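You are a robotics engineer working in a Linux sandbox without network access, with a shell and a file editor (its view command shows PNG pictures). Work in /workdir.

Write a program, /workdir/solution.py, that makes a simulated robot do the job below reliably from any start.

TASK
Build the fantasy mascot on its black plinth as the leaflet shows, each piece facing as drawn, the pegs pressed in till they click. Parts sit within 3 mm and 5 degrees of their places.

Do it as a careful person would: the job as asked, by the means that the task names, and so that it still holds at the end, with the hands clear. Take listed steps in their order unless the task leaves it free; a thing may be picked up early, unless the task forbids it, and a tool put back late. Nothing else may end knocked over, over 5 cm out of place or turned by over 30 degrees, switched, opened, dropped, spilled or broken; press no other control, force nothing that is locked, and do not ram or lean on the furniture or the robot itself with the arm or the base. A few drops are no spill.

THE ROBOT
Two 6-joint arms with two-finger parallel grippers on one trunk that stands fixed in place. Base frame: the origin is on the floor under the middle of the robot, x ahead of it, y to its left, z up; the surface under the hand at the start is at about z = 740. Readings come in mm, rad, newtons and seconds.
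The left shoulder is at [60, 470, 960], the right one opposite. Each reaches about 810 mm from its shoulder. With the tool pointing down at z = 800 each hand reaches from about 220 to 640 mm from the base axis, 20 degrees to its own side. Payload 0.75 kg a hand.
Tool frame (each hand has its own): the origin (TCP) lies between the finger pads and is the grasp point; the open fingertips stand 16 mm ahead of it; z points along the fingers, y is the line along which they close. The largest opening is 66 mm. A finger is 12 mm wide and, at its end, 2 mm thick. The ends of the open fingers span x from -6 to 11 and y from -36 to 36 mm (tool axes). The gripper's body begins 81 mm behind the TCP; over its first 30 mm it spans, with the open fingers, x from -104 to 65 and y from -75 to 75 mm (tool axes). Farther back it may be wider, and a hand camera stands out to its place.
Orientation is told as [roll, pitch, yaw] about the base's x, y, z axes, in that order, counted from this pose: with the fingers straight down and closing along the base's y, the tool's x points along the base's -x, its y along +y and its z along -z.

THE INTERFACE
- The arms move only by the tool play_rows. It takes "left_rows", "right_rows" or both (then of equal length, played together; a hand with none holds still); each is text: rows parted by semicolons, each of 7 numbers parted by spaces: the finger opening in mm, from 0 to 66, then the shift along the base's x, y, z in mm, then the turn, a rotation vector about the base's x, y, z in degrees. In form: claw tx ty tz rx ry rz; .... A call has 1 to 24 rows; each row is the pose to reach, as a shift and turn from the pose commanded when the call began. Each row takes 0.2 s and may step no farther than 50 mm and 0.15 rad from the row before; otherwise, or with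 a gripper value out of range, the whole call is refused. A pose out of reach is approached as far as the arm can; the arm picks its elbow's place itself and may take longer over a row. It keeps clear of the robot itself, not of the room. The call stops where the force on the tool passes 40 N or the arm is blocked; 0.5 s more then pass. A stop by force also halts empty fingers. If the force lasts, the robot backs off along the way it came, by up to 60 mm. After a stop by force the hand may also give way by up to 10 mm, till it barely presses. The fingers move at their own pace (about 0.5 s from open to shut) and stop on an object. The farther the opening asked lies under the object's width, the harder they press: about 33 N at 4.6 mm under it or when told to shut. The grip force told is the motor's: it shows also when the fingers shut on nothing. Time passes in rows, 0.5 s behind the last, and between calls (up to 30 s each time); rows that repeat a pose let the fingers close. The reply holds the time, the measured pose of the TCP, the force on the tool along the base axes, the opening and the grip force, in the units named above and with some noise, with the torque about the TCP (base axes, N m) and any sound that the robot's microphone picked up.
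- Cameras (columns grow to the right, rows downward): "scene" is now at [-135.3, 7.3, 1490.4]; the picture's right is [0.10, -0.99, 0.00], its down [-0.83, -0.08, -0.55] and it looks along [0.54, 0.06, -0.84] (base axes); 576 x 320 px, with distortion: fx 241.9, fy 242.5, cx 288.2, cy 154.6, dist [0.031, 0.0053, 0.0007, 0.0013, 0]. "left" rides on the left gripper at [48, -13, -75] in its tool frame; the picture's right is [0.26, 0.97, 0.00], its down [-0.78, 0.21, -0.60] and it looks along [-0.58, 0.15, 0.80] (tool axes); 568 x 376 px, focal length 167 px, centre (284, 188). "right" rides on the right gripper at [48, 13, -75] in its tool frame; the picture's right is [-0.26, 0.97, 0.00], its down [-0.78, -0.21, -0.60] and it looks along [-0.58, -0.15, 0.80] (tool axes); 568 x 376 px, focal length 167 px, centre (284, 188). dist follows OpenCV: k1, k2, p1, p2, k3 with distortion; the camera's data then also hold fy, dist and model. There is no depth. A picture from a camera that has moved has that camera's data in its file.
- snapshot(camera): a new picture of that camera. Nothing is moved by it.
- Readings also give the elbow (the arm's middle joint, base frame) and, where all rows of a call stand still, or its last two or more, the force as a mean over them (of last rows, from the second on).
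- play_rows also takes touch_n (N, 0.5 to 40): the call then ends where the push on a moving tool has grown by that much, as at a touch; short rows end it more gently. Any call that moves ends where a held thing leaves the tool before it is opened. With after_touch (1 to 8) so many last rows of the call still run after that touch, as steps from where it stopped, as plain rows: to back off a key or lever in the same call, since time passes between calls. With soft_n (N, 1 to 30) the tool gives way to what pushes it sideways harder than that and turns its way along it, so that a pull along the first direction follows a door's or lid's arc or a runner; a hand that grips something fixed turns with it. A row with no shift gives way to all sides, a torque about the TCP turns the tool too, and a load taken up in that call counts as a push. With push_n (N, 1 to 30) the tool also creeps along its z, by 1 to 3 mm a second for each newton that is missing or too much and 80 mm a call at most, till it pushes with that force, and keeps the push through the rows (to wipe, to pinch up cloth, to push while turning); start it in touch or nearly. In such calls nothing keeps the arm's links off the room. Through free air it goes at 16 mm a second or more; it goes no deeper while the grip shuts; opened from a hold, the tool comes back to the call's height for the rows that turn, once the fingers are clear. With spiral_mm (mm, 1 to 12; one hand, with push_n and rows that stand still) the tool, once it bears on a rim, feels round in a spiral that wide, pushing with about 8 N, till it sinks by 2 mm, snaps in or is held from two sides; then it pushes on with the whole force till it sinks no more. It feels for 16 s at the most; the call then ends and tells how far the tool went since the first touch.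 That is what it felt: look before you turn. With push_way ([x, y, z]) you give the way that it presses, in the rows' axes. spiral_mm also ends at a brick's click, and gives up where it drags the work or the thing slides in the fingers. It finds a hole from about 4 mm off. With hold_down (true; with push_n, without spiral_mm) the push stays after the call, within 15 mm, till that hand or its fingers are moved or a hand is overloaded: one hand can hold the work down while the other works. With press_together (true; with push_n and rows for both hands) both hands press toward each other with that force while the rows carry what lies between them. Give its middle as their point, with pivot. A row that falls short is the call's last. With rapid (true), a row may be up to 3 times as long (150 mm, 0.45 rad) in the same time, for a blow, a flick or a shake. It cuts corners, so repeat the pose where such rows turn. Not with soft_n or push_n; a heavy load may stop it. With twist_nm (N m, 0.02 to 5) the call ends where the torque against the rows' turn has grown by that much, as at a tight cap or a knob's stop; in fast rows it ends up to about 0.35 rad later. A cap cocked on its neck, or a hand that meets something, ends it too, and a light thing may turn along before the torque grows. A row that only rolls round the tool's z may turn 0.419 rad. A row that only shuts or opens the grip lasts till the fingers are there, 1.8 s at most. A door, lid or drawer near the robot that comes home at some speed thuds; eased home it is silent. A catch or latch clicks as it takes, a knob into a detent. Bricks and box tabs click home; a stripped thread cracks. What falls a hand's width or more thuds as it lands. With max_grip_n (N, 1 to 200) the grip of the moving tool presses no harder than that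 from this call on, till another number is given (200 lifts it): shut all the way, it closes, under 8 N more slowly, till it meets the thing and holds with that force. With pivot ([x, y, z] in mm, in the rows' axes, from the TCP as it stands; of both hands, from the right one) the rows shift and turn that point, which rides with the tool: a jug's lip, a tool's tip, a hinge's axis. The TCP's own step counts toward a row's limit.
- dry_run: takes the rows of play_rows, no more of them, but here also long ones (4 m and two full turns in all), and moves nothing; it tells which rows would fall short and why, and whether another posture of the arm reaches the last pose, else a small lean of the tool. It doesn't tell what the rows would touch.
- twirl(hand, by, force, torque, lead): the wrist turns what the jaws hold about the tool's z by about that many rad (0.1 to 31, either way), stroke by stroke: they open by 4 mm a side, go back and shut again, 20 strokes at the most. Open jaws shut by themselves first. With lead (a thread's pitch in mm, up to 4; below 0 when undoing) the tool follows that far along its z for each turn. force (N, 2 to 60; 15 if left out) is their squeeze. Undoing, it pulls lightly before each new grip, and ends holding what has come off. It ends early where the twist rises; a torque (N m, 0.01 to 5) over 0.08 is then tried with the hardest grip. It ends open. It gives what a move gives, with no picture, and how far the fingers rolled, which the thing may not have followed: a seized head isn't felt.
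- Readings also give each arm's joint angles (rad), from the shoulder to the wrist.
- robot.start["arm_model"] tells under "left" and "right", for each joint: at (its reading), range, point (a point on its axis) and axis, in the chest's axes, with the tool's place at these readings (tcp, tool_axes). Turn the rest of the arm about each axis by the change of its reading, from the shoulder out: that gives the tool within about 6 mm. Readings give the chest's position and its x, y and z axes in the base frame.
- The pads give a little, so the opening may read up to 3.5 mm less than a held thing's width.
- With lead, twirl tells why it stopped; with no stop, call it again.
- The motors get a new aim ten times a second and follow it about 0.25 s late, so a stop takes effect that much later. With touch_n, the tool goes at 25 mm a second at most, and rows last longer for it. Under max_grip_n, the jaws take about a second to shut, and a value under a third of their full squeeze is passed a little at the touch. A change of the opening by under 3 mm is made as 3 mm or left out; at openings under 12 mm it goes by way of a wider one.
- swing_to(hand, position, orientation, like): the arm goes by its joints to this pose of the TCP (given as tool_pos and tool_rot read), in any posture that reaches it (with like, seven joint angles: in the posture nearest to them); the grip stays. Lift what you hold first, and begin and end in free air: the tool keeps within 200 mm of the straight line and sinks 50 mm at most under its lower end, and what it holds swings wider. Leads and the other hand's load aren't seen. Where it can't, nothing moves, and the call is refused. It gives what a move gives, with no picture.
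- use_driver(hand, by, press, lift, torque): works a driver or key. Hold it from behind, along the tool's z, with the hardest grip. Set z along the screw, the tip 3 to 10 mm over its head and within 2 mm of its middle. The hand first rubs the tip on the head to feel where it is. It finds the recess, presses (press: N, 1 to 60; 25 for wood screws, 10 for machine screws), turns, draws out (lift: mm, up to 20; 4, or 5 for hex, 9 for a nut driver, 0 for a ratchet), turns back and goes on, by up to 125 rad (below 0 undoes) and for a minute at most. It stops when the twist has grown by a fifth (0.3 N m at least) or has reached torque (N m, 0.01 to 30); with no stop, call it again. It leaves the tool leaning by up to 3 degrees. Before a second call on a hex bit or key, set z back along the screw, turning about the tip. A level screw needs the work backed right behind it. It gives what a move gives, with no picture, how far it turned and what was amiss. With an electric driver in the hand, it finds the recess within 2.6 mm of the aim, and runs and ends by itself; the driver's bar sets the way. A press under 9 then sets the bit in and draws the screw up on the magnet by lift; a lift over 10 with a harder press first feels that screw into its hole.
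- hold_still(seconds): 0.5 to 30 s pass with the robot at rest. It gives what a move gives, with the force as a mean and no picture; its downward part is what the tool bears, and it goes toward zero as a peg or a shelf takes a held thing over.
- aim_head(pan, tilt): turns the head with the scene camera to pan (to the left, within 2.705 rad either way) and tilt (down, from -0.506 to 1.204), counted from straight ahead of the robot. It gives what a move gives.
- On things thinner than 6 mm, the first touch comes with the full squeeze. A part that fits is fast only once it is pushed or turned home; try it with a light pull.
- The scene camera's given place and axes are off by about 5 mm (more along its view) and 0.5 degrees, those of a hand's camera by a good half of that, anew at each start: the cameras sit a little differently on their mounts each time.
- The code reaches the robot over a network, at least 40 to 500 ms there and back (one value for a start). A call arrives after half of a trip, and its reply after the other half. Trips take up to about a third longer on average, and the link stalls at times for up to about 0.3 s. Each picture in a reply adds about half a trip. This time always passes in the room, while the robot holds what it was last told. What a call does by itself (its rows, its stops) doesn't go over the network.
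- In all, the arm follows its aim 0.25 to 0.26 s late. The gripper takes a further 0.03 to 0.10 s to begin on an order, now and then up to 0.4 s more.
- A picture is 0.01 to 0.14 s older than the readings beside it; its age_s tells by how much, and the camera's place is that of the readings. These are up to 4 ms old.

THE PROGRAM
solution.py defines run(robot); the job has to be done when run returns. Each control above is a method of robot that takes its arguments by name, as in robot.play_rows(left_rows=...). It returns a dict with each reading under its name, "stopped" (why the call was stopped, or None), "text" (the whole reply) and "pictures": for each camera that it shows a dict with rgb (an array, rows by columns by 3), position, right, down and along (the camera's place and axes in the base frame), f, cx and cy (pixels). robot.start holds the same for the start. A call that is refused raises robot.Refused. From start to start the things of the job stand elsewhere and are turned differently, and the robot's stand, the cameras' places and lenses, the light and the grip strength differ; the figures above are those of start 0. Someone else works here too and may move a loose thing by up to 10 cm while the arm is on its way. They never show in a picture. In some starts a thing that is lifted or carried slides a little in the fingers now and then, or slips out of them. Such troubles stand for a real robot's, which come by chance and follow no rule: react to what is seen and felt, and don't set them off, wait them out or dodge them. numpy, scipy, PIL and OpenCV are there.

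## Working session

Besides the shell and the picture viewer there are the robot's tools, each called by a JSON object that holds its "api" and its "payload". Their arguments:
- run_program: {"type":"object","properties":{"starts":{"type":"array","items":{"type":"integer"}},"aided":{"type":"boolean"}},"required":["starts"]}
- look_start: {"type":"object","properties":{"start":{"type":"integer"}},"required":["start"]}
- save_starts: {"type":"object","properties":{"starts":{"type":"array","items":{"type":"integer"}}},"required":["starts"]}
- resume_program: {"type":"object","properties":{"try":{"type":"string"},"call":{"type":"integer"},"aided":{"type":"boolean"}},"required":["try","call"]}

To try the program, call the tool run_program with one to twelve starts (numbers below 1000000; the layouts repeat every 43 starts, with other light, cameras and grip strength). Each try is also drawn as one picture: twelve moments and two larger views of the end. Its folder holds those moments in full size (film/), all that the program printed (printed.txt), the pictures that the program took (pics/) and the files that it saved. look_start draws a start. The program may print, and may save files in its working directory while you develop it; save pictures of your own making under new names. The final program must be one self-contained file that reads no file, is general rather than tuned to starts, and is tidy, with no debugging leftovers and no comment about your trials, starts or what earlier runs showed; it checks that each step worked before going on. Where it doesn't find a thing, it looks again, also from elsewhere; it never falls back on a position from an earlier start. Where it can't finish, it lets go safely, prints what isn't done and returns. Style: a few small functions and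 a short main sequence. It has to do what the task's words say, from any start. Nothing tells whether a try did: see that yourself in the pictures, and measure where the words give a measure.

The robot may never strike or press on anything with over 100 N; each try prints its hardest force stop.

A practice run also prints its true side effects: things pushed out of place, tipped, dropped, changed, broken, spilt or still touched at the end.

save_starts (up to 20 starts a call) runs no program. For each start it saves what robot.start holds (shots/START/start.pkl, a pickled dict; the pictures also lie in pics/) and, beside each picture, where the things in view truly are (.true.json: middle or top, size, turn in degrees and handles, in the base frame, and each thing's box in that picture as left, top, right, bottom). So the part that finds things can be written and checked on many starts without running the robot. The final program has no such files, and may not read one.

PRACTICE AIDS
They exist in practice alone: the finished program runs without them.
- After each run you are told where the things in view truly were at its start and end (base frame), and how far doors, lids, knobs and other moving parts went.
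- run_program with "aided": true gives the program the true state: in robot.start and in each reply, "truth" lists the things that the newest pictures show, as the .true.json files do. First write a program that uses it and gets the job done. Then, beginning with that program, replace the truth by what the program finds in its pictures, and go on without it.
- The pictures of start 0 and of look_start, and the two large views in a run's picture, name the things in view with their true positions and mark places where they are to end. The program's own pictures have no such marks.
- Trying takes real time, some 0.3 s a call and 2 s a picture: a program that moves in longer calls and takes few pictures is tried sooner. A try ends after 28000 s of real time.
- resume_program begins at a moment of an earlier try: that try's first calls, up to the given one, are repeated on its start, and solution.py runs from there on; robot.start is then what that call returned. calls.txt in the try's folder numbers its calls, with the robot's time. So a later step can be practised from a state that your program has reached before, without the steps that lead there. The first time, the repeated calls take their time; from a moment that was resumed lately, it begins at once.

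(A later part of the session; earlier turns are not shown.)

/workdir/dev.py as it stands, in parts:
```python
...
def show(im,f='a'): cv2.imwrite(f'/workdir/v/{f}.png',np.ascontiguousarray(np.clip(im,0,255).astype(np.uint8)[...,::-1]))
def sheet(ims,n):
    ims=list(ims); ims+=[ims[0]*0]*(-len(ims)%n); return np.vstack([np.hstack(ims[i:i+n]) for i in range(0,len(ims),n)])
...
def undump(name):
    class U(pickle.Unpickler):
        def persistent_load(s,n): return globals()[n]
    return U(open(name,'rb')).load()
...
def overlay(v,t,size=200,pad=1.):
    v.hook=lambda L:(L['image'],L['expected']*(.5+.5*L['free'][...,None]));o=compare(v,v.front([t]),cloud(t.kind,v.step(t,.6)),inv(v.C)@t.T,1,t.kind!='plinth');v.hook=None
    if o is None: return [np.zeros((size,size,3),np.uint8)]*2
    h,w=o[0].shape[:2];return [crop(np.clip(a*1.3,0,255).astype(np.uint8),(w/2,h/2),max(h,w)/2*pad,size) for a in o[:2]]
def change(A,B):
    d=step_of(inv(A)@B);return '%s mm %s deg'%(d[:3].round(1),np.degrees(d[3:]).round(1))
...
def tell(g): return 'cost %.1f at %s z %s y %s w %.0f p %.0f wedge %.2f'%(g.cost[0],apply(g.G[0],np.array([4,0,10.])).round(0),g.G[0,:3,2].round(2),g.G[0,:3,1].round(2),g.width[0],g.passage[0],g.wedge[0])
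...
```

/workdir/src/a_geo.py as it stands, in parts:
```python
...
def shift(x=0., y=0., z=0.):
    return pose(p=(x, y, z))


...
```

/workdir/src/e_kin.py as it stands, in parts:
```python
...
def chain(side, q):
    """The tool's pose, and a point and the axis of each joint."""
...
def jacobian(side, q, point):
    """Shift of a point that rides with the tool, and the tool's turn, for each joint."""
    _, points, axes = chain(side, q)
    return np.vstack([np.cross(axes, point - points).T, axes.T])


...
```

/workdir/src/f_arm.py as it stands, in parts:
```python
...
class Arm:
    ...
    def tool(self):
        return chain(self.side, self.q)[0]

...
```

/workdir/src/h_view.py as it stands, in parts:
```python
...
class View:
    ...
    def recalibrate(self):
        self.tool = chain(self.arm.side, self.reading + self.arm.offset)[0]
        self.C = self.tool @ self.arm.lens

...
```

```bash
cd /workdir && cat > L <<'E'
#!/bin/bash
# L [run] [pattern]: brief log
r=$(ls -d /workdir/runs/${1:-*}* | tail -1); grep -E -v "${2:-    off|  measure|    press|  watch}" $r/say.txt | cut -c1-210
E
chmod +x L; ./L
```

```text
[0 2] PLAN 0 front leg left 0 cost 2.6 at [-0.  3. 53.] z [-0.   -0.87 -0.5 ] y [ 1. -0. -0.] w 23 p 24 wedge -0.09 front leg [415.3 399.7 746.7] yaw 102 tilt 91 low 736.8
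[276 2]   match front leg [0.175] [2468.] [ 1.3 -1.1 -0.3] mm [-1.  -0.3  0.3] deg
[282 2]   at grasp [-0.   0.1 -2.4] mm [ 0.1 -0.2 -0.2] deg [-2.6  0.4  0.6]
[283 2]   at grasp [-0.   0.3 -2.3] mm [-0.  -0.1 -0.1] deg [1.7 0.2 0.8]
[285 2]   at grasp [ 0.2  0.1 -2.4] mm [ 0.2 -0.  -0.2] deg [-0.3  0.6 -0.1]
[288 2]   shut front leg 22.2 [23.142]
[290 2]   match front leg [0.16] [4376.] [0.3 0.  0. ] mm [ 0.  -0.8 -0.9] deg
[290 2]   stay 2.290031509856153
[312 5]   in? [0.618 0.022 6.662] [ 0.005 -0.003  0.001] [-3.3  4.3  3.6]
[315 5]   down [0.069 0.43  0.968] [0.01  0.002 0.002]
[322 5]    TEXT 215 play_rows ['heard: snap']
[327 5] SEATED front leg [0.252 0.203] [ 4563. 26202.] [ 0.2  0.3 -0.1] mm [-0.2 -0.1 -0.7] deg [-43.8 -16.7  -0.1]
[327 7] PLAN 1 front leg left 1 cost 5.4 at [ 1.  0. 24.] z [ 0.26 -0.97 -0.01] y [-0.97 -0.26  0.04] w 16 p 18 wedge 0.01 front leg [501.6 394.3 746.9] yaw 141 tilt 90 low 737.5
[332 7]   match front leg [0.173] [2416.] [ 1.7  0.2 -3. ] mm [-0.3 -0.   1.6] deg
[338 7]   at grasp [-0.3  0.1 -1.7] mm [-0.2  0.2 -0. ] deg [-7.2  1.6  2.3]
[340 7]   at grasp [-0.1  0.1 -1.9] mm [-0.2 -0.1  0.3] deg [-7.7  1.6  1.6]
[341 7]   at grasp [ 0.   0.2 -1.9] mm [-0.2  0.   0.3] deg [-8.2  1.1  1.5]
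[344 7]   shut front leg 14.7 [15.952]
[346 7]   match front leg [0.205] [4020.] [ 1.  -0.4 -0. ] mm [ 1.  -0.7  2.2] deg
[346 7]   stay inf
[346 9]   options [4.413 4.413 4.617 4.617]
[367 9]   match front leg [0.471] [5110.] [-0.3  1.2  1.1] mm [-1.6 -0.3  1.1] deg
[367 10]   wide match [0.393 0.393] [5144. 5145.] [-0.3  1.2  1.2] mm [-1.9 -0.3  1.2] deg
[376 10]   at grasp [-0.1 -0.5  0.3] mm [0.1 0.1 0. ] deg [ 0.3 -0.9 -0.1]
[377 10]   shut front leg 22.2 [22.532]
[380 10]   match front leg [0.405] [3989.] [ 0.5  4.3 -0.9] mm [-0.2  0.1 -1.5] deg
[380 11]   wide match [0.406 0.404] [4014. 3997.] [ 0.5  4.6 -1.3] mm [-0.2  0.1 -1.7] deg
[380 11]   stay 1.7890337800591127
[428 15]   in? [0.747 0.367 9.52 ] [-0.002 -0.004 -0.009] [-1.  -1.8  3.6]
[431 16]   down [-0.107 -0.455  2.071] [-0.01  -0.001  0.008]
[438 16]    TEXT 285 play_rows ['heard: snap']
[442 16] SEATED front leg [0.381 0.199] [2544. 6181.] [ 0.6  2.2 -0.4] mm [ 2.3 -1.   1.2] deg [-43.4  19.2  -0.4]
[442 19] PLAN 2 hind leg left 1 cost 4.4 at [-5.  0.  4.] z [ 0.04 -0.97  0.26] y [-0.99  0.    0.16] w 35 p 35 wedge 0.04 hind leg [550.7 381.7 747.7] yaw 18 tilt 89 low 737.6
[450 19]   match hind leg [0.385] [4283.] [-3.2 -0.4  0.9] mm [ 0.3 -4.  -0.8] deg
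[457 19]   at grasp [ 0.8  0.8 -1.6] mm [-0.   0.1 -0.3] deg [-2.3  0.9  2.4]
[459 19]   at grasp [ 0.6 -0.  -1.6] mm [ 0.1  0.  -0. ] deg [1.7 0.3 0.8]
[460 19]   at grasp [ 0.5  0.  -1.7] mm [-0. -0. -0.] deg [-5.2 -0.2  0.7]
[463 19]   shut hind leg 32.7 [34.55]
[465 19]   match hind leg [0.16] [8352.] [ 0.2 -1.2 -0.1] mm [-1.8 -5.9  1.6] deg
[465 19]   stay inf
[465 20]   options [4.175 4.218 4.359 4.423]
[475 21]   match hind leg [0.296] [9971.] [ 0.2  1.3 -0.2] mm [ 0.6 -0.4 -0.7] deg
[481 21]   at grasp [-0.   1.5 -0.1] mm [-0.   0.2 -0. ] deg [ 0.4  0.5 -0.9]
[482 21]   at grasp [-0.2  1.4 -0.1] mm [-0.1  0.2  0.1] deg [ 1.2  1.  -2. ]
[484 21]   at grasp [ 0.4  0.7 -0.2] mm [-0.1  0.4 -0.2] deg [ 4.5  3.7 -2.1]
[486 21]   shut hind leg 38.7 [40.591]
[489 21]   match hind leg [0.307] [7521.] [ 1.6  5.3 -3.1] mm [1.5 0.2 0.8] deg
[489 21]   stay 0.8735737971067944
[501 22]   match hind leg [0.287] [6497.] [ 1.4 -0.2 -0.4] mm [ 0.1  0.1 -0.5] deg
[511 24]   in? [-0.115  0.215  6.842] [ 0.009 -0.01   0.008] [1.  2.7 2.5]
[514 24]   match hind leg [0.245] [6855.] [0.5 0.1 0.3] mm [-0.2  0.2 -0.4] deg
[514 25]   down [-0.445  0.719  3.335] [0.023 0.058 0.015]
[522 25]    TEXT 340 play_rows ['heard: snap']
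[527 25] SEATED hind leg [0.228 0.23 ] [ 4879. 20782.] [0.1 0.2 0.2] mm [-0.   0.4 -0.1] deg [ 42.1 -16.8   0.2]
[527 27] PLAN 3 hind leg left 1 cost 17.0 at [-6. -3.  3.] z [0.04 0.97 0.26] y [ 0.99 -0.   -0.16] w 35 p 35 wedge 0.05 hind leg [638.6 167.7 751.3] yaw 165 tilt 89 low 736.1
[534 27]   match hind leg [0.136] [4564.] [-0.5  0.5  0.4] mm [0.7 0.1 1.1] deg
[540 27]   at grasp [-0.7 -2.4 -3. ] mm [ 0.3 -0.1 -0.2] deg [-3.4  2.1  1.4]
[541 27]   at grasp [-0.8 -2.7 -2.4] mm [0.3 0.2 0.1] deg [ 9.5 -3.9 -1.8]
[543 27]   at grasp [-0.8 -2.7 -2.4] mm [ 0.2 -0.3  0.1] deg [-7.6  3.1  1.5]
[545 27]   shut hind leg 33.9 [34.828]
[547 27]   match hind leg [0.152] [8382.] [-0.5  0.8  0.6] mm [ 0.8  5.2 -4.5] deg
[547 27]   stay inf
[547 28]   options [5.526 5.694 6.225 6.475]
[561 29]   match hind leg [0.205] [9905.] [ 0.2 -0.2  0. ] mm [ 0.  -0.2  0.3] deg
[569 29]   at grasp [-1.  -0.6  0.7] mm [-0.   0.1  0.2] deg [ 1.   1.9 -2.6]
[570 29]   at grasp [0.1 0.  0.9] mm [-0.2  0.1 -0. ] deg [ 0.  -0.7 -2.4]
[572 29]   shut hind leg 38.4 [40.825]
[575 29]   match hind leg [0.251] [6703.] [ 2.9 -3.1 -3.2] mm [-0.3 -0.6 -1.5] deg
[575 29]   stay 2.314059446562236
[594 30]   match hind leg [0.305] [5684.] [0.9 0.4 0.3] mm [-0.1  0.1  0. ] deg
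[609 31]   match hind leg [0.326] [5635.] [ 1.1  0.3 -0.4] mm [0.4 0.3 0.2] deg
[622 33]   in? [-0.791 -1.416 11.967] [-0.007  0.013 -0.004] [1.3 2.1 6.8]
[629 33]   match hind leg [0.326] [5639.] [ 1.2  0.3 -0.4] mm [0.4 0.2 0.1] deg
[646 35]   match hind leg [0.331] [5688.] [ 1.2  0.1 -0.5] mm [ 0.4  0.2 -0. ] deg
[646 35]   in? [ 0.954 -1.517 11.878] [-0.007 -0.001 -0.005] [-1.  -1.   6.8]
[666 36]   in? [-0.366 -0.937 11.246] [-0.009 -0.001 -0.006] [2.  2.3 4.2]
[682 37]   match hind leg [0.317] [5556.] [ 1.4  0.3 -0.6] mm [ 0.5  0.2 -0.1] deg
[682 38]   in? [ 0.824 -0.645 10.524] [-0.015  0.009  0.013] [1.4 1.9 4.4]
[687 38]   match hind leg [0.313] [5542.] [ 1.3  0.2 -0.8] mm [ 0.4  0.2 -0.2] deg
[691 39]   match hind leg [0.328] [5449.] [ 1.6 -0.3 -1.8] mm [ 0.3  0.2 -0.3] deg
[691 39]   in? [ 0.872 -0.704 12.1  ] [-0.034  0.01   0.033] [-0.9 -0.1  7.8]
[699 40]   match hind leg [0.329] [5355.] [ 1.6 -0.2 -2.1] mm [ 0.5  0.2 -0.2] deg
[706 40]   match hind leg [0.325] [5393.] [ 1.7  0.1 -1.9] mm [ 0.5  0.2 -0. ] deg
[711 41]   match hind leg [0.321] [5419.] [ 1.8  0.8 -1.2] mm [ 0.5  0.1 -0.3] deg
[715 42]   match hind leg [0.319] [5451.] [ 1.8  0.7 -0.8] mm [ 0.4  0.1 -0.4] deg
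[718 43]   match hind leg [0.331] [5514.] [ 1.9  0.5 -1.1] mm [ 0.4  0.1 -0.3] deg
[718 43]   in? [-0.362 -4.139 10.054] [-0.012  0.02  -0.003] [-1.8 -0.7  6. ]
```

```bash
cd /workdir && ./L 031 "    press" | sed -n '/^\[575/,/^\[630/p' | head -50; cat > t.py <<'E'
from dev import *
w,MOVES,V=undump('runs/031_start19/state.pkl')
print([(v.index,v.arm.name[0],v.call) for v in V])
E
python3 t.py; grep -n "snapshot" runs/031_start19/calls.txt | awk '{print $1,$2}' | tail -90 | tr '\n' ';'; ls runs/031_start19/pics | tail -3
```

```text
[575 29]   match hind leg [0.251] [6703.] [ 2.9 -3.1 -3.2] mm [-0.3 -0.6 -1.5] deg
[575 29]   stay 2.314059446562236
[586 30]   watch 1.6465410692333382 [4. 4. 4.] [-0.463 -0.778 -0.426] 0.42413208554141624
[594 30]   measure [0.345 0.397] [ 5627. 14287.] grip [-3.  -0.7  0.6] mm [-0.5  2.   1. ] deg host [-0.6  0.2 -0.5] mm [-0.3 -0.8  0.1] deg
[594 30]   match hind leg [0.305] [5684.] [0.9 0.4 0.3] mm [-0.1  0.1  0. ] deg
[594 30]   measure [0.284 0.332] [ 5650. 13794.] grip [-0.9 -0.5 -0.1] mm [-0.2 -0.2  0. ] deg host [-0.1  0.   0.1] mm [-0.1 -0.3  0. ] deg
[594 30]     off [-3.89 -2.5  25.02] [-0.   3.1  0.6]
[597 30]     off [-0.12 -0.4  11.47] [ 0.1  0.2 -0.2]
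[598 30]     off [ 1.36  1.87 15.25] [ 0.4 -0.1  0. ]
[600 30]     off [-0.23 -0.78 11.6 ] [ 0.1  0.1 -0.1]
[602 30]     off [-0.18 -0.66 11.86] [ 0.1  0.1 -0.2]
[603 30]     off [ 0.59  1.01 15.09] [0.3 0.  0. ]
[605 31]   measure [0.35  0.392] [ 5673. 11796.] grip [-0.6  0.1  0.4] mm [-0.4  0.2 -0.1] deg host [-0.7 -0.3  0.1] mm [ 0.2 -1.  -0.4] deg
[605 31]     off [-0.5  -1.17 14.04] [-0.7  1.4  0.2]
[607 31]     off [ 2.29 -0.66 15.66] [ 0.1 -0.3  0. ]
[609 31]     off [-0.42  0.19 14.57] [0.  0.1 0.1]
[609 31]   measure [0.351 0.315] [5665. 9508.] grip [0.2 0.1 0.5] mm [ 0.1 -0.3 -0.1] deg host [-0.   0.2 -0.1] mm [0.3 0.3 0. ] deg
[609 31]   match hind leg [0.326] [5635.] [ 1.1  0.3 -0.4] mm [0.4 0.3 0.2] deg
[609 32]   measure [0.353 0.387] [ 5681. 11197.] grip [-0.9 -0.1  0.5] mm [-0.4 -0.3 -0.2] deg host [ 0.   0.  -0.1] mm [ 0.1 -0.3 -0.1] deg
[609 32]     off [-0.47 -0.7  15.32] [-0.2 -0.2 -0. ]
[612 32]     off [-0.66  1.29 13.47] [-0.1  0.1 -0.1]
[614 32]     off [ 0.02  0.38 13.57] [-0.  -0.2  0.2]
[614 32]   measure [0.347 0.295] [5646. 8610.] grip [-0.3 -0.   0. ] mm [ 0.   0.1 -0. ] deg host [0.1 0.2 0. ] mm [ 0.   0.3 -0. ] deg
[614 32]     off [-0.89 -0.78 13.83] [-0.  -0.6  0.2]
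[616 32]     off [-0.24  0.98 14.48] [-0.1  0.1 -0.1]
[618 32]     off [ 0.75  2.32 14.78] [ 0.4 -0.2  0.1]
[619 32]     off [-0.96  0.04 13.35] [-0.1  0.1  0.3]
[619 32]   measure [0.347 0.44 ] [ 5690. 10574.] grip [-0.2  0.1  0.2] mm [-0.   0.1 -0.1] deg host [-0.3 -0.  -0.1] mm [ 0.1 -0.3 -0. ] deg
[622 33]   measure [0.348 0.422] [ 5696. 11493.] grip [-0.6 -0.1  0.2] mm [-0.4  0.6 -0.1] deg host [ 0.2 -0.1  0.1] mm [ 0.  -0.1  0.1] deg
[622 33]   in? [-0.791 -1.416 11.967] [-0.007  0.013 -0.004] [1.3 2.1 6.8]
[622 33]     off [-0.79 -1.42 11.97] [-0.4  0.8 -0.2]
[625 33]     off [ 0.2  -0.15 15.19] [ 0.1  0.1 -0. ]
[627 33]     off [ 0.13 -0.48 15.  ] [-0.1  0.1  0.1]
[627 33]   measure [0.337 0.291] [5641. 9574.] grip [-0.1 -0.4 -0.2] mm [-0.2  0.   0.1] deg host [ 0.1  0.1 -0. ] mm [-0.1  0.3 -0.1] deg
[627 33]     off [-0.55 -2.03 15.04] [-0.1 -0.3  0.2]
[629 33]     off [-0.57 -0.13 13.73] [-0.1  0.   0.2]
[629 33]   measure [0.35  0.416] [ 5668. 10522.] grip [-0.2 -0.1  0.2] mm [-0.   0.1 -0.1] deg host [-0.2  0.   0. ] mm [-0.  -0.1 -0. ] deg
[629 33]   match hind leg [0.326] [5639.] [ 1.2  0.3 -0.4] mm [0.4 0.2 0.1] deg
[629 34]   measure [0.352 0.435] [ 5673. 11798.] grip [-1.1 -0.2  0.5] mm [-0.4 -0.2 -0.1] deg host [ 0.2 -0.1 -0.3] mm [ 0.1 -0.3 -0. ] deg
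[629 34]     off [-0.79 -0.91 13.9 ] [-0.2  0.5  0.1]
[632 34]     off [ 0.78 -1.06 12.08] [-0.1 -0.1 -0.3]
[634 34]     off [ 0.73 -0.04 14.72] [ 0.2 -0.2 -0.2]
[634 34]   measure [0.344 0.333] [5717. 9842.] grip [-0.1  0.1 -0.2] mm [ 0.   0.  -0.1] deg host [-0.1 -0.2 -0.1] mm [-0.   0.3  0.2] deg
[634 34]     off [-0.22 -1.23 14.52] [ 0.2 -0.3 -0.5]
[636 34]     off [-1.28  0.18 14.53] [-0.1  0.1  0. ]
[638 34]     off [-1.09  0.5  14.65] [-0.1  0.   0.1]
[639 34]     off [-0.88 -1.29 12.96] [-0.3  0.1  0.1]
[641 34]     off [ 1.01  0.52 15.  ] [ 0.3 -0.1 -0.1]
[643 34]     off [ 0.87  0.16 14.89] [ 0.2 -0.2 -0.1]
[643 34]   measure [0.333 0.34 ] [5755. 9744.] grip [ 0.  -0.1 -0.2] mm [-0.  -0.   0.1] deg host [-0.1  0.1  0.2] mm [-0.1  0.1 -0.1] deg
[(50, 'l', 333), (51, 'r', 334), (52, 'l', 344), (53, 'r', 345), (54, 'l', 347), (55, 'l', 356), (56, 'l', 360), (57, 'r', 361), (58, 'l', 370), (59, 'r', 371), (60, 'l', 377), (61, 'r', 378), (62, 'l', 385), (63, 'r', 386), (64, 'l', 389), (65, 'r', 390), (66, 'l', 393), (67, 'r', 394), (68, 'l', 398), (69, 'r', 399), (70, 'l', 401), (71, 'r', 402), (72, 'l', 405), (73, 'r', 406), (74, 'l', 408), (75, 'r', 409), (76, 'l', 412), (77, 'r', 413), (78, 'l', 419), (79, 'r', 420), (80, 'l', 422), (81, 'r', 423), (82, 'l', 429), (83, 'r', 430), (84, 'l', 434), (85, 'r', 435), (86, 'l', 437), (87, 'r', 438), (88, 'l', 440), (89, 'r', 441), (90, 'l', 447), (91, 'r', 448), (92, 'l', 451), (93, 'r', 452), (94, 'l', 454), (95, 'r', 455), (96, 'l', 458), (97, 'r', 459), (98, 'l', 461), (99, 'r', 462), (100, 'l', 467), (101, 'r', 468), (102, 'l', 473), (103, 'r', 474), (104, 'l', 477), (105, 'r', 478), (106, 'l', 480), (107, 'r', 481), (108, 'l', 483), (109, 'r', 484)]
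252:252 402.0;253:253 402.3;260:260 412.5;261:261 412.8;265:265 418.0;266:266 418.4;269:269 422.0;270:270 422.4;273:273 426.1;274:274 426.4;276:276 428.5;277:277 428.9;279:279 431.2;280:280 431.6;289:289 442.6;290:290 442.9;292:292 450.1;302:302 465.1;305:305 475.1;306:306 475.5;315:315 489.0;316:316 489.3;320:320 500.9;321:321 501.2;323:323 504.0;324:324 504.4;327:327 508.3;328:328 508.7;330:330 511.3;331:331 511.6;333:333 513.9;334:334 514.2;344:344 526.9;345:345 527.2;347:347 534.3;356:356 547.2;360:360 561.5;361:361 561.8;370:370 575.1;371:371 575.4;377:377 593.8;378:378 594.2;385:385 605.0;386:386 605.3;389:389 609.2;390:390 609.5;393:393 613.9;394:394 614.3;398:398 619.5;399:399 619.9;401:401 622.5;402:402 622.8;405:405 627.0;406:406 627.3;408:408 629.4;409:409 629.8;412:412 634.1;413:413 634.4;419:419 642.8;420:420 643.2;422:422 645.7;423:423 646.1;429:429 655.2;430:430 655.5;434:434 660.9;435:435 661.2;437:437 663.4;438:438 663.8;440:440 666.4;441:441 666.7;447:447 675.5;448:448 675.9;451:451 679.8;452:452 680.1;454:454 682.7;455:455 683.1;458:458 687.6;459:459 687.9;461:461 690.9;462:462 691.2;467:467 698.8;468:468 699.2;473:473 706.6;474:474 707.1;477:477 711.7;478:478 712.0;480:480 715.0;481:481 715.3;483:483 718.3;484:484 718.7;535_left.png
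536_right.json
536_right.png
```

```bash
cd /workdir && cat > t.py <<'E'
from dev import *
w,MOVES,V=undump('runs/031_start19/state.pkl');V={v.index:v for v in V}
show(sheet([V[i].image for i in (56,57,58,59,64,65)],2))
E
python3 t.py
```

```text
(no output)
```

View /workdir/v/a.png

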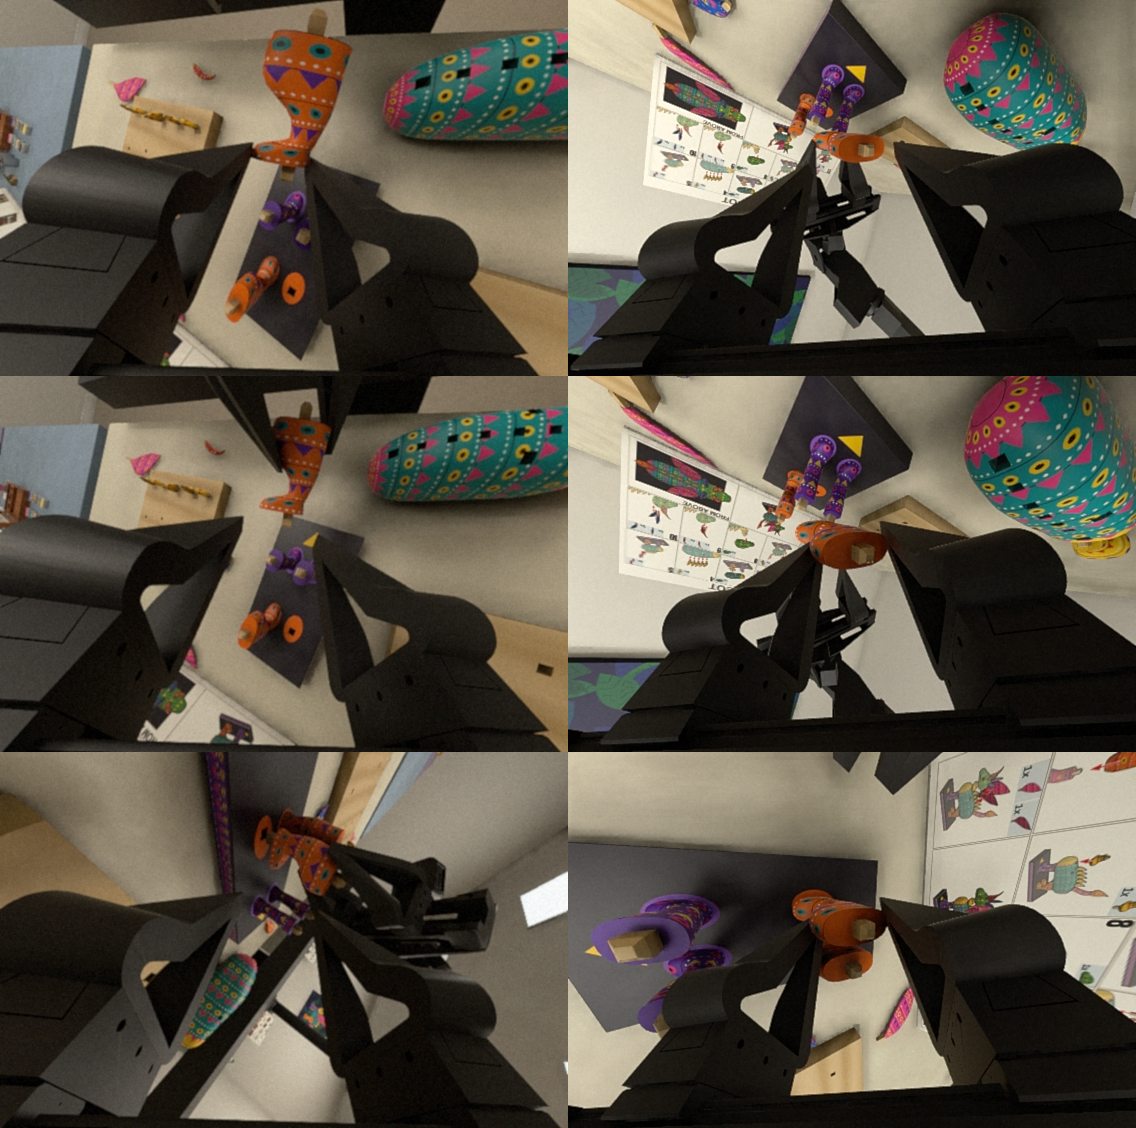

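```bash
cd /workdir && cat > t.py <<'E'
from dev import *
w,MOVES,V=undump('runs/031_start19/state.pkl');V={v.index:v for v in V}
R=w.arms[1];t=R.load;G=R.grasp.G[0];print(tell(R.grasp))
ims=[]
for i in (59,65):
  v=V[i];t.T=v.tool@inv(G);ims+=overlay(v,t,250)
  for k in range(2):
    r=fit([[t]],[v],[(2.5,.1)],(3,2,1.4,1.4,1,1,.7),(.05,.0002));print(i,r.misfit,change(shift(4,0,8),inv(v.tool)@t.T@G@shift(4,0,8)),np.sqrt(np.diag(r.covariance))[:6])
  ims+=overlay(v,t,250)[1:]
  o=V[i-1];o.recalibrate();T0=t.T;ims+=overlay(o,t,250)
  r=fit([[t]],[o],[(6,.1)],(3,3,2,2,1.4,1.4,1,1,.7),(.05,.0002));print(i-1,r.misfit,change(shift(4,0,8),inv(v.tool)@t.T@G@shift(4,0,8)),np.sqrt(np.diag(r.covariance))[:6])
  ims+=overlay(o,t,250)[1:]
show(sheet(ims,6))
for a in w.arms: print(a.offset,a.mount)
E
python3 t.py
```

```text
cost 5.5 at [ 3.  0. 41.] z [ 0.41  0.25 -0.88] y [0.84 0.26 0.47] w 41 p 43 wedge -0.10
59 [0.25] [-2.8 -0.5  2.6] mm [-0.1 -1.1  0.8] deg [0.289 0.199 0.742 0.002 0.003 0.004]
59 [0.242] [-3.  -0.6  3. ] mm [-0.1 -1.1  0.8] deg [0.289 0.199 0.744 0.002 0.003 0.004]
58 [0.473] [ 0.4 -0.4 -0.6] mm [ 0.3 -2.9 12.6] deg [0.259 1.068 0.144 0.012 0.003 0.015]
65 [0.329] [-1.8 -0.4  0.7] mm [ 2.3 -0.5  0.9] deg [0.303 0.197 0.725 0.002 0.002 0.005]
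65 [0.318] [-1.9 -0.5  1. ] mm [ 2.4 -0.4  0.8] deg [0.303 0.198 0.725 0.002 0.002 0.005]
64 [0.233] [-0.2 -2.8 -1.1] mm [ 2.1 -1.8 -0.6] deg [0.582 0.994 0.374 0.005 0.003 0.009]
[-0.028 -0.002  0.004  0.024  0.004 -0.067] [ 2.246  1.078  0.3   -0.003  0.003  0.003]
[-0.055 -0.012  0.003  0.174 -0.035 -0.024] [ 0.666  0.827 -5.369 -0.001 -0.001 -0.001]
```

View /workdir/v/a.png

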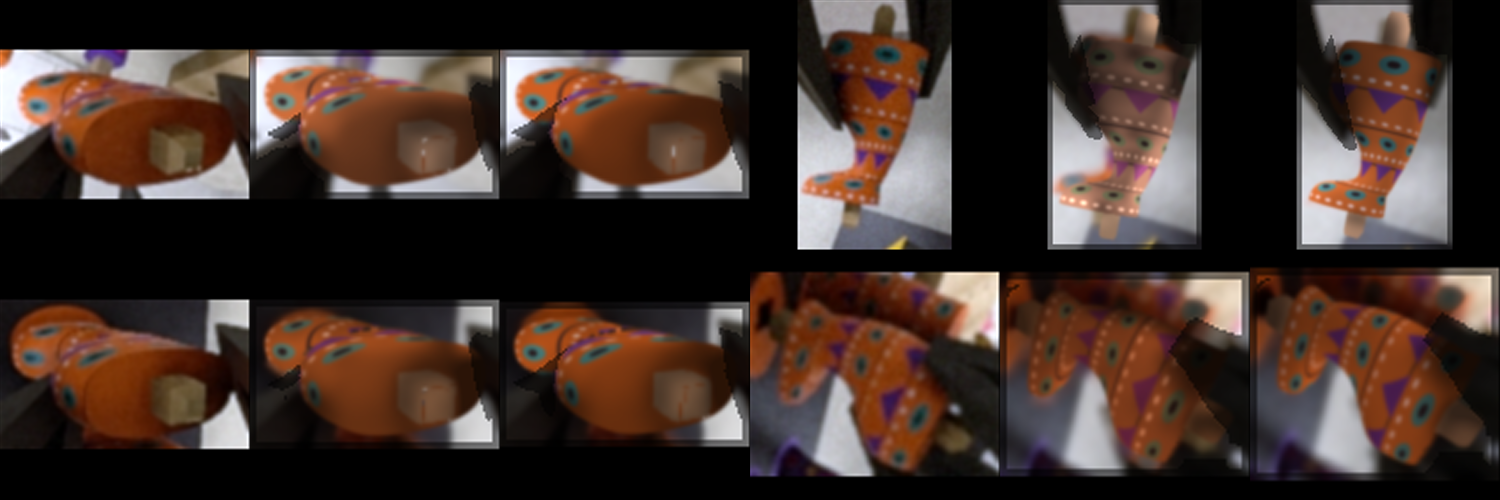

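```bash
cd /workdir && cat > t.py <<'E'
from dev import *
w,MOVES,V=undump('runs/031_start19/state.pkl')
for lo,hi in ((385,428),(596,719)):
  M=[m for m in MOVES if lo<m[8]<hi and m[6] and m[7]]
  E=np.array([(m[3]-m[1][-1]-m[5]) for m in M])*1000;D=np.array([m[1][-1]-m[1][-2] for m in M])*1000
  print(len(M),M[0][0],M[-1][3])
  for j in range(6):
    A=np.c_[np.ones(len(M)),np.tanh(D[:,j]/2)];c=np.linalg.lstsq(A,E[:,j],rcond=None)[0];print(j,c.round(1),'raw',E[:,j].std().round(1),'res',(E[:,j]-A@c).std().round(1))
  s=SIDES[M[0][0]];J=jacobian(s,M[-1][3],chain(s,M[-1][3])[0][:3,3]);print(J[:3].round())
  R=E.copy()
  for j in range(6):
    A=np.c_[np.ones(len(M)),np.tanh(D[:,j]/2)];R[:,j]-=A@np.linalg.lstsq(A,E[:,j],rcond=None)[0]
  print('cart raw',(E@J.T/1000).std(0),'res',(R@J.T/1000).std(0))
for e,d in list(zip(E,D))[:24]: print(e.round(0),d.round(0))
E
python3 t.py
```

```text
14 right [0.766 0.766 1.511 1.603 0.621 1.091]
0 [-0.9 -0.4] raw 2.2 res 2.2
1 [7.  0.4] raw 1.5 res 1.5
2 [-4.8  1.7] raw 2.9 res 2.6
3 [11.5  1.8] raw 4.5 res 4.2
4 [ 2.4 -1.4] raw 2.1 res 1.9
5 [-10.7   2.2] raw 4.7 res 4.4
[[-503.  -88. -214.   57. -174.   -0.]
 [ 356.  -85. -206.   50.   58.   -0.]
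 [   0. -605. -354.   88.   79.   -0.]]
cart raw [1.144 0.844 0.595 0.002 0.002 0.003] res [1.06  0.898 0.809 0.002 0.002 0.002]
52 right [ 0.949  0.877  1.158 -0.668  0.537  2.9  ]
0 [-2.6 -1.1] raw 1.2 res 1.0
1 [ 1.4 -0.2] raw 2.0 res 2.0
2 [0.8 0.5] raw 4.0 res 4.0
3 [4.6 1.1] raw 4.9 res 4.8
4 [-6.6 -0.1] raw 3.6 res 3.6
5 [-1.6  0.3] raw 5.7 res 5.7
[[-495.  -79. -165.  -82.   -2.    0.]
 [ 433. -111. -230.   24. -185.   -0.]
 [   0. -655. -386.  -57.  -75.    0.]]
cart raw [0.648 0.731 1.032 0.003 0.002 0.002] res [0.623 0.678 1.02  0.003 0.002 0.002]
[-2.  2.  4.  3. -6.  2.] [ 16.   9.  37. -87. -64.  76.]
[-1.  4. -7.  4. -4. -1.] [ 2. -2. -4. -3.  6. -2.]
[ -2.   1.   8.   1. -12.   4.] [ 1. -3.  8. -2.  2.  2.]
[ -2.   2.   8.   1. -12.   6.] [ 1.  1. -9.  1.  9. -4.]
[ -3.   1.   2.   6. -10.   1.] [ 1. -0. -7.  1.  6. -5.]
[-3.  2.  1.  7. -2. -2.] [ 1.  0.  2. -5.  2.  3.]
[-5. -1.  4.  0. -9.  0.] [  7. -15.  40. -39. -41.  42.]
[-3. -1.  3.  7. -7. -4.] [ 2.  3. -2.  4.  3.  1.]
[-1.  7. -8.  7.  1. -1.] [-2.  4. -3.  7. -4. -5.]
[-1.  3.  2.  0. -9. -1.] [-2. -6. 11. -2. -8.  0.]
[ -1.   7. -10.   5.   2.  -2.] [ -3.   9. -22.  18.  16. -14.]
[-1.  6. -8.  4. -8. -2.] [-2. -4. 11. -1. -9.  1.]
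[-1.  6. -5.  9. -3. -9.] [-0. -2.  5. -1.  5.  0.]
[-3.  3. -5. 11. -3. -8.] [  3.  -7.  14. -16. -17.  12.]
[ -3.   2.  -5.  11.  -1. -11.] [ 2.  2. -0. -5. -1.  4.]
[ -2.   3.  -3.  10.  -4. -10.] [ -0.  11. -20.   8.  10.  -3.]
[-2.  5. -1.  0. -7.  2.] [  2.  -1.   5. -13.  -9.  12.]
[ -3.   1.   2.   1. -10.   2.] [  0.  -2.  -3.   9.   3. -10.]
[-0.  2. -2.  6. -1. -3.] [ -2.   9. -19.  17.  11. -24.]
[ 0.  2. -3.  6. -1. -5.] [-2.  1.  1. -1. -5.  1.]
[-1.  1.  2.  7. -2. -7.] [-2.  1.  1. -1. -4.  2.]
[-2.  1.  0.  5. -7. -3.] [ 0.  1. -4. -2. -1.  4.]
[-2. -0.  2.  0. -8.  2.] [ 1.  1. -1.  1.  5. -2.]
[ -3.   0.  -2.  12.  -7. -11.] [ 0. -5.  4.  8. -6. -7.]
```

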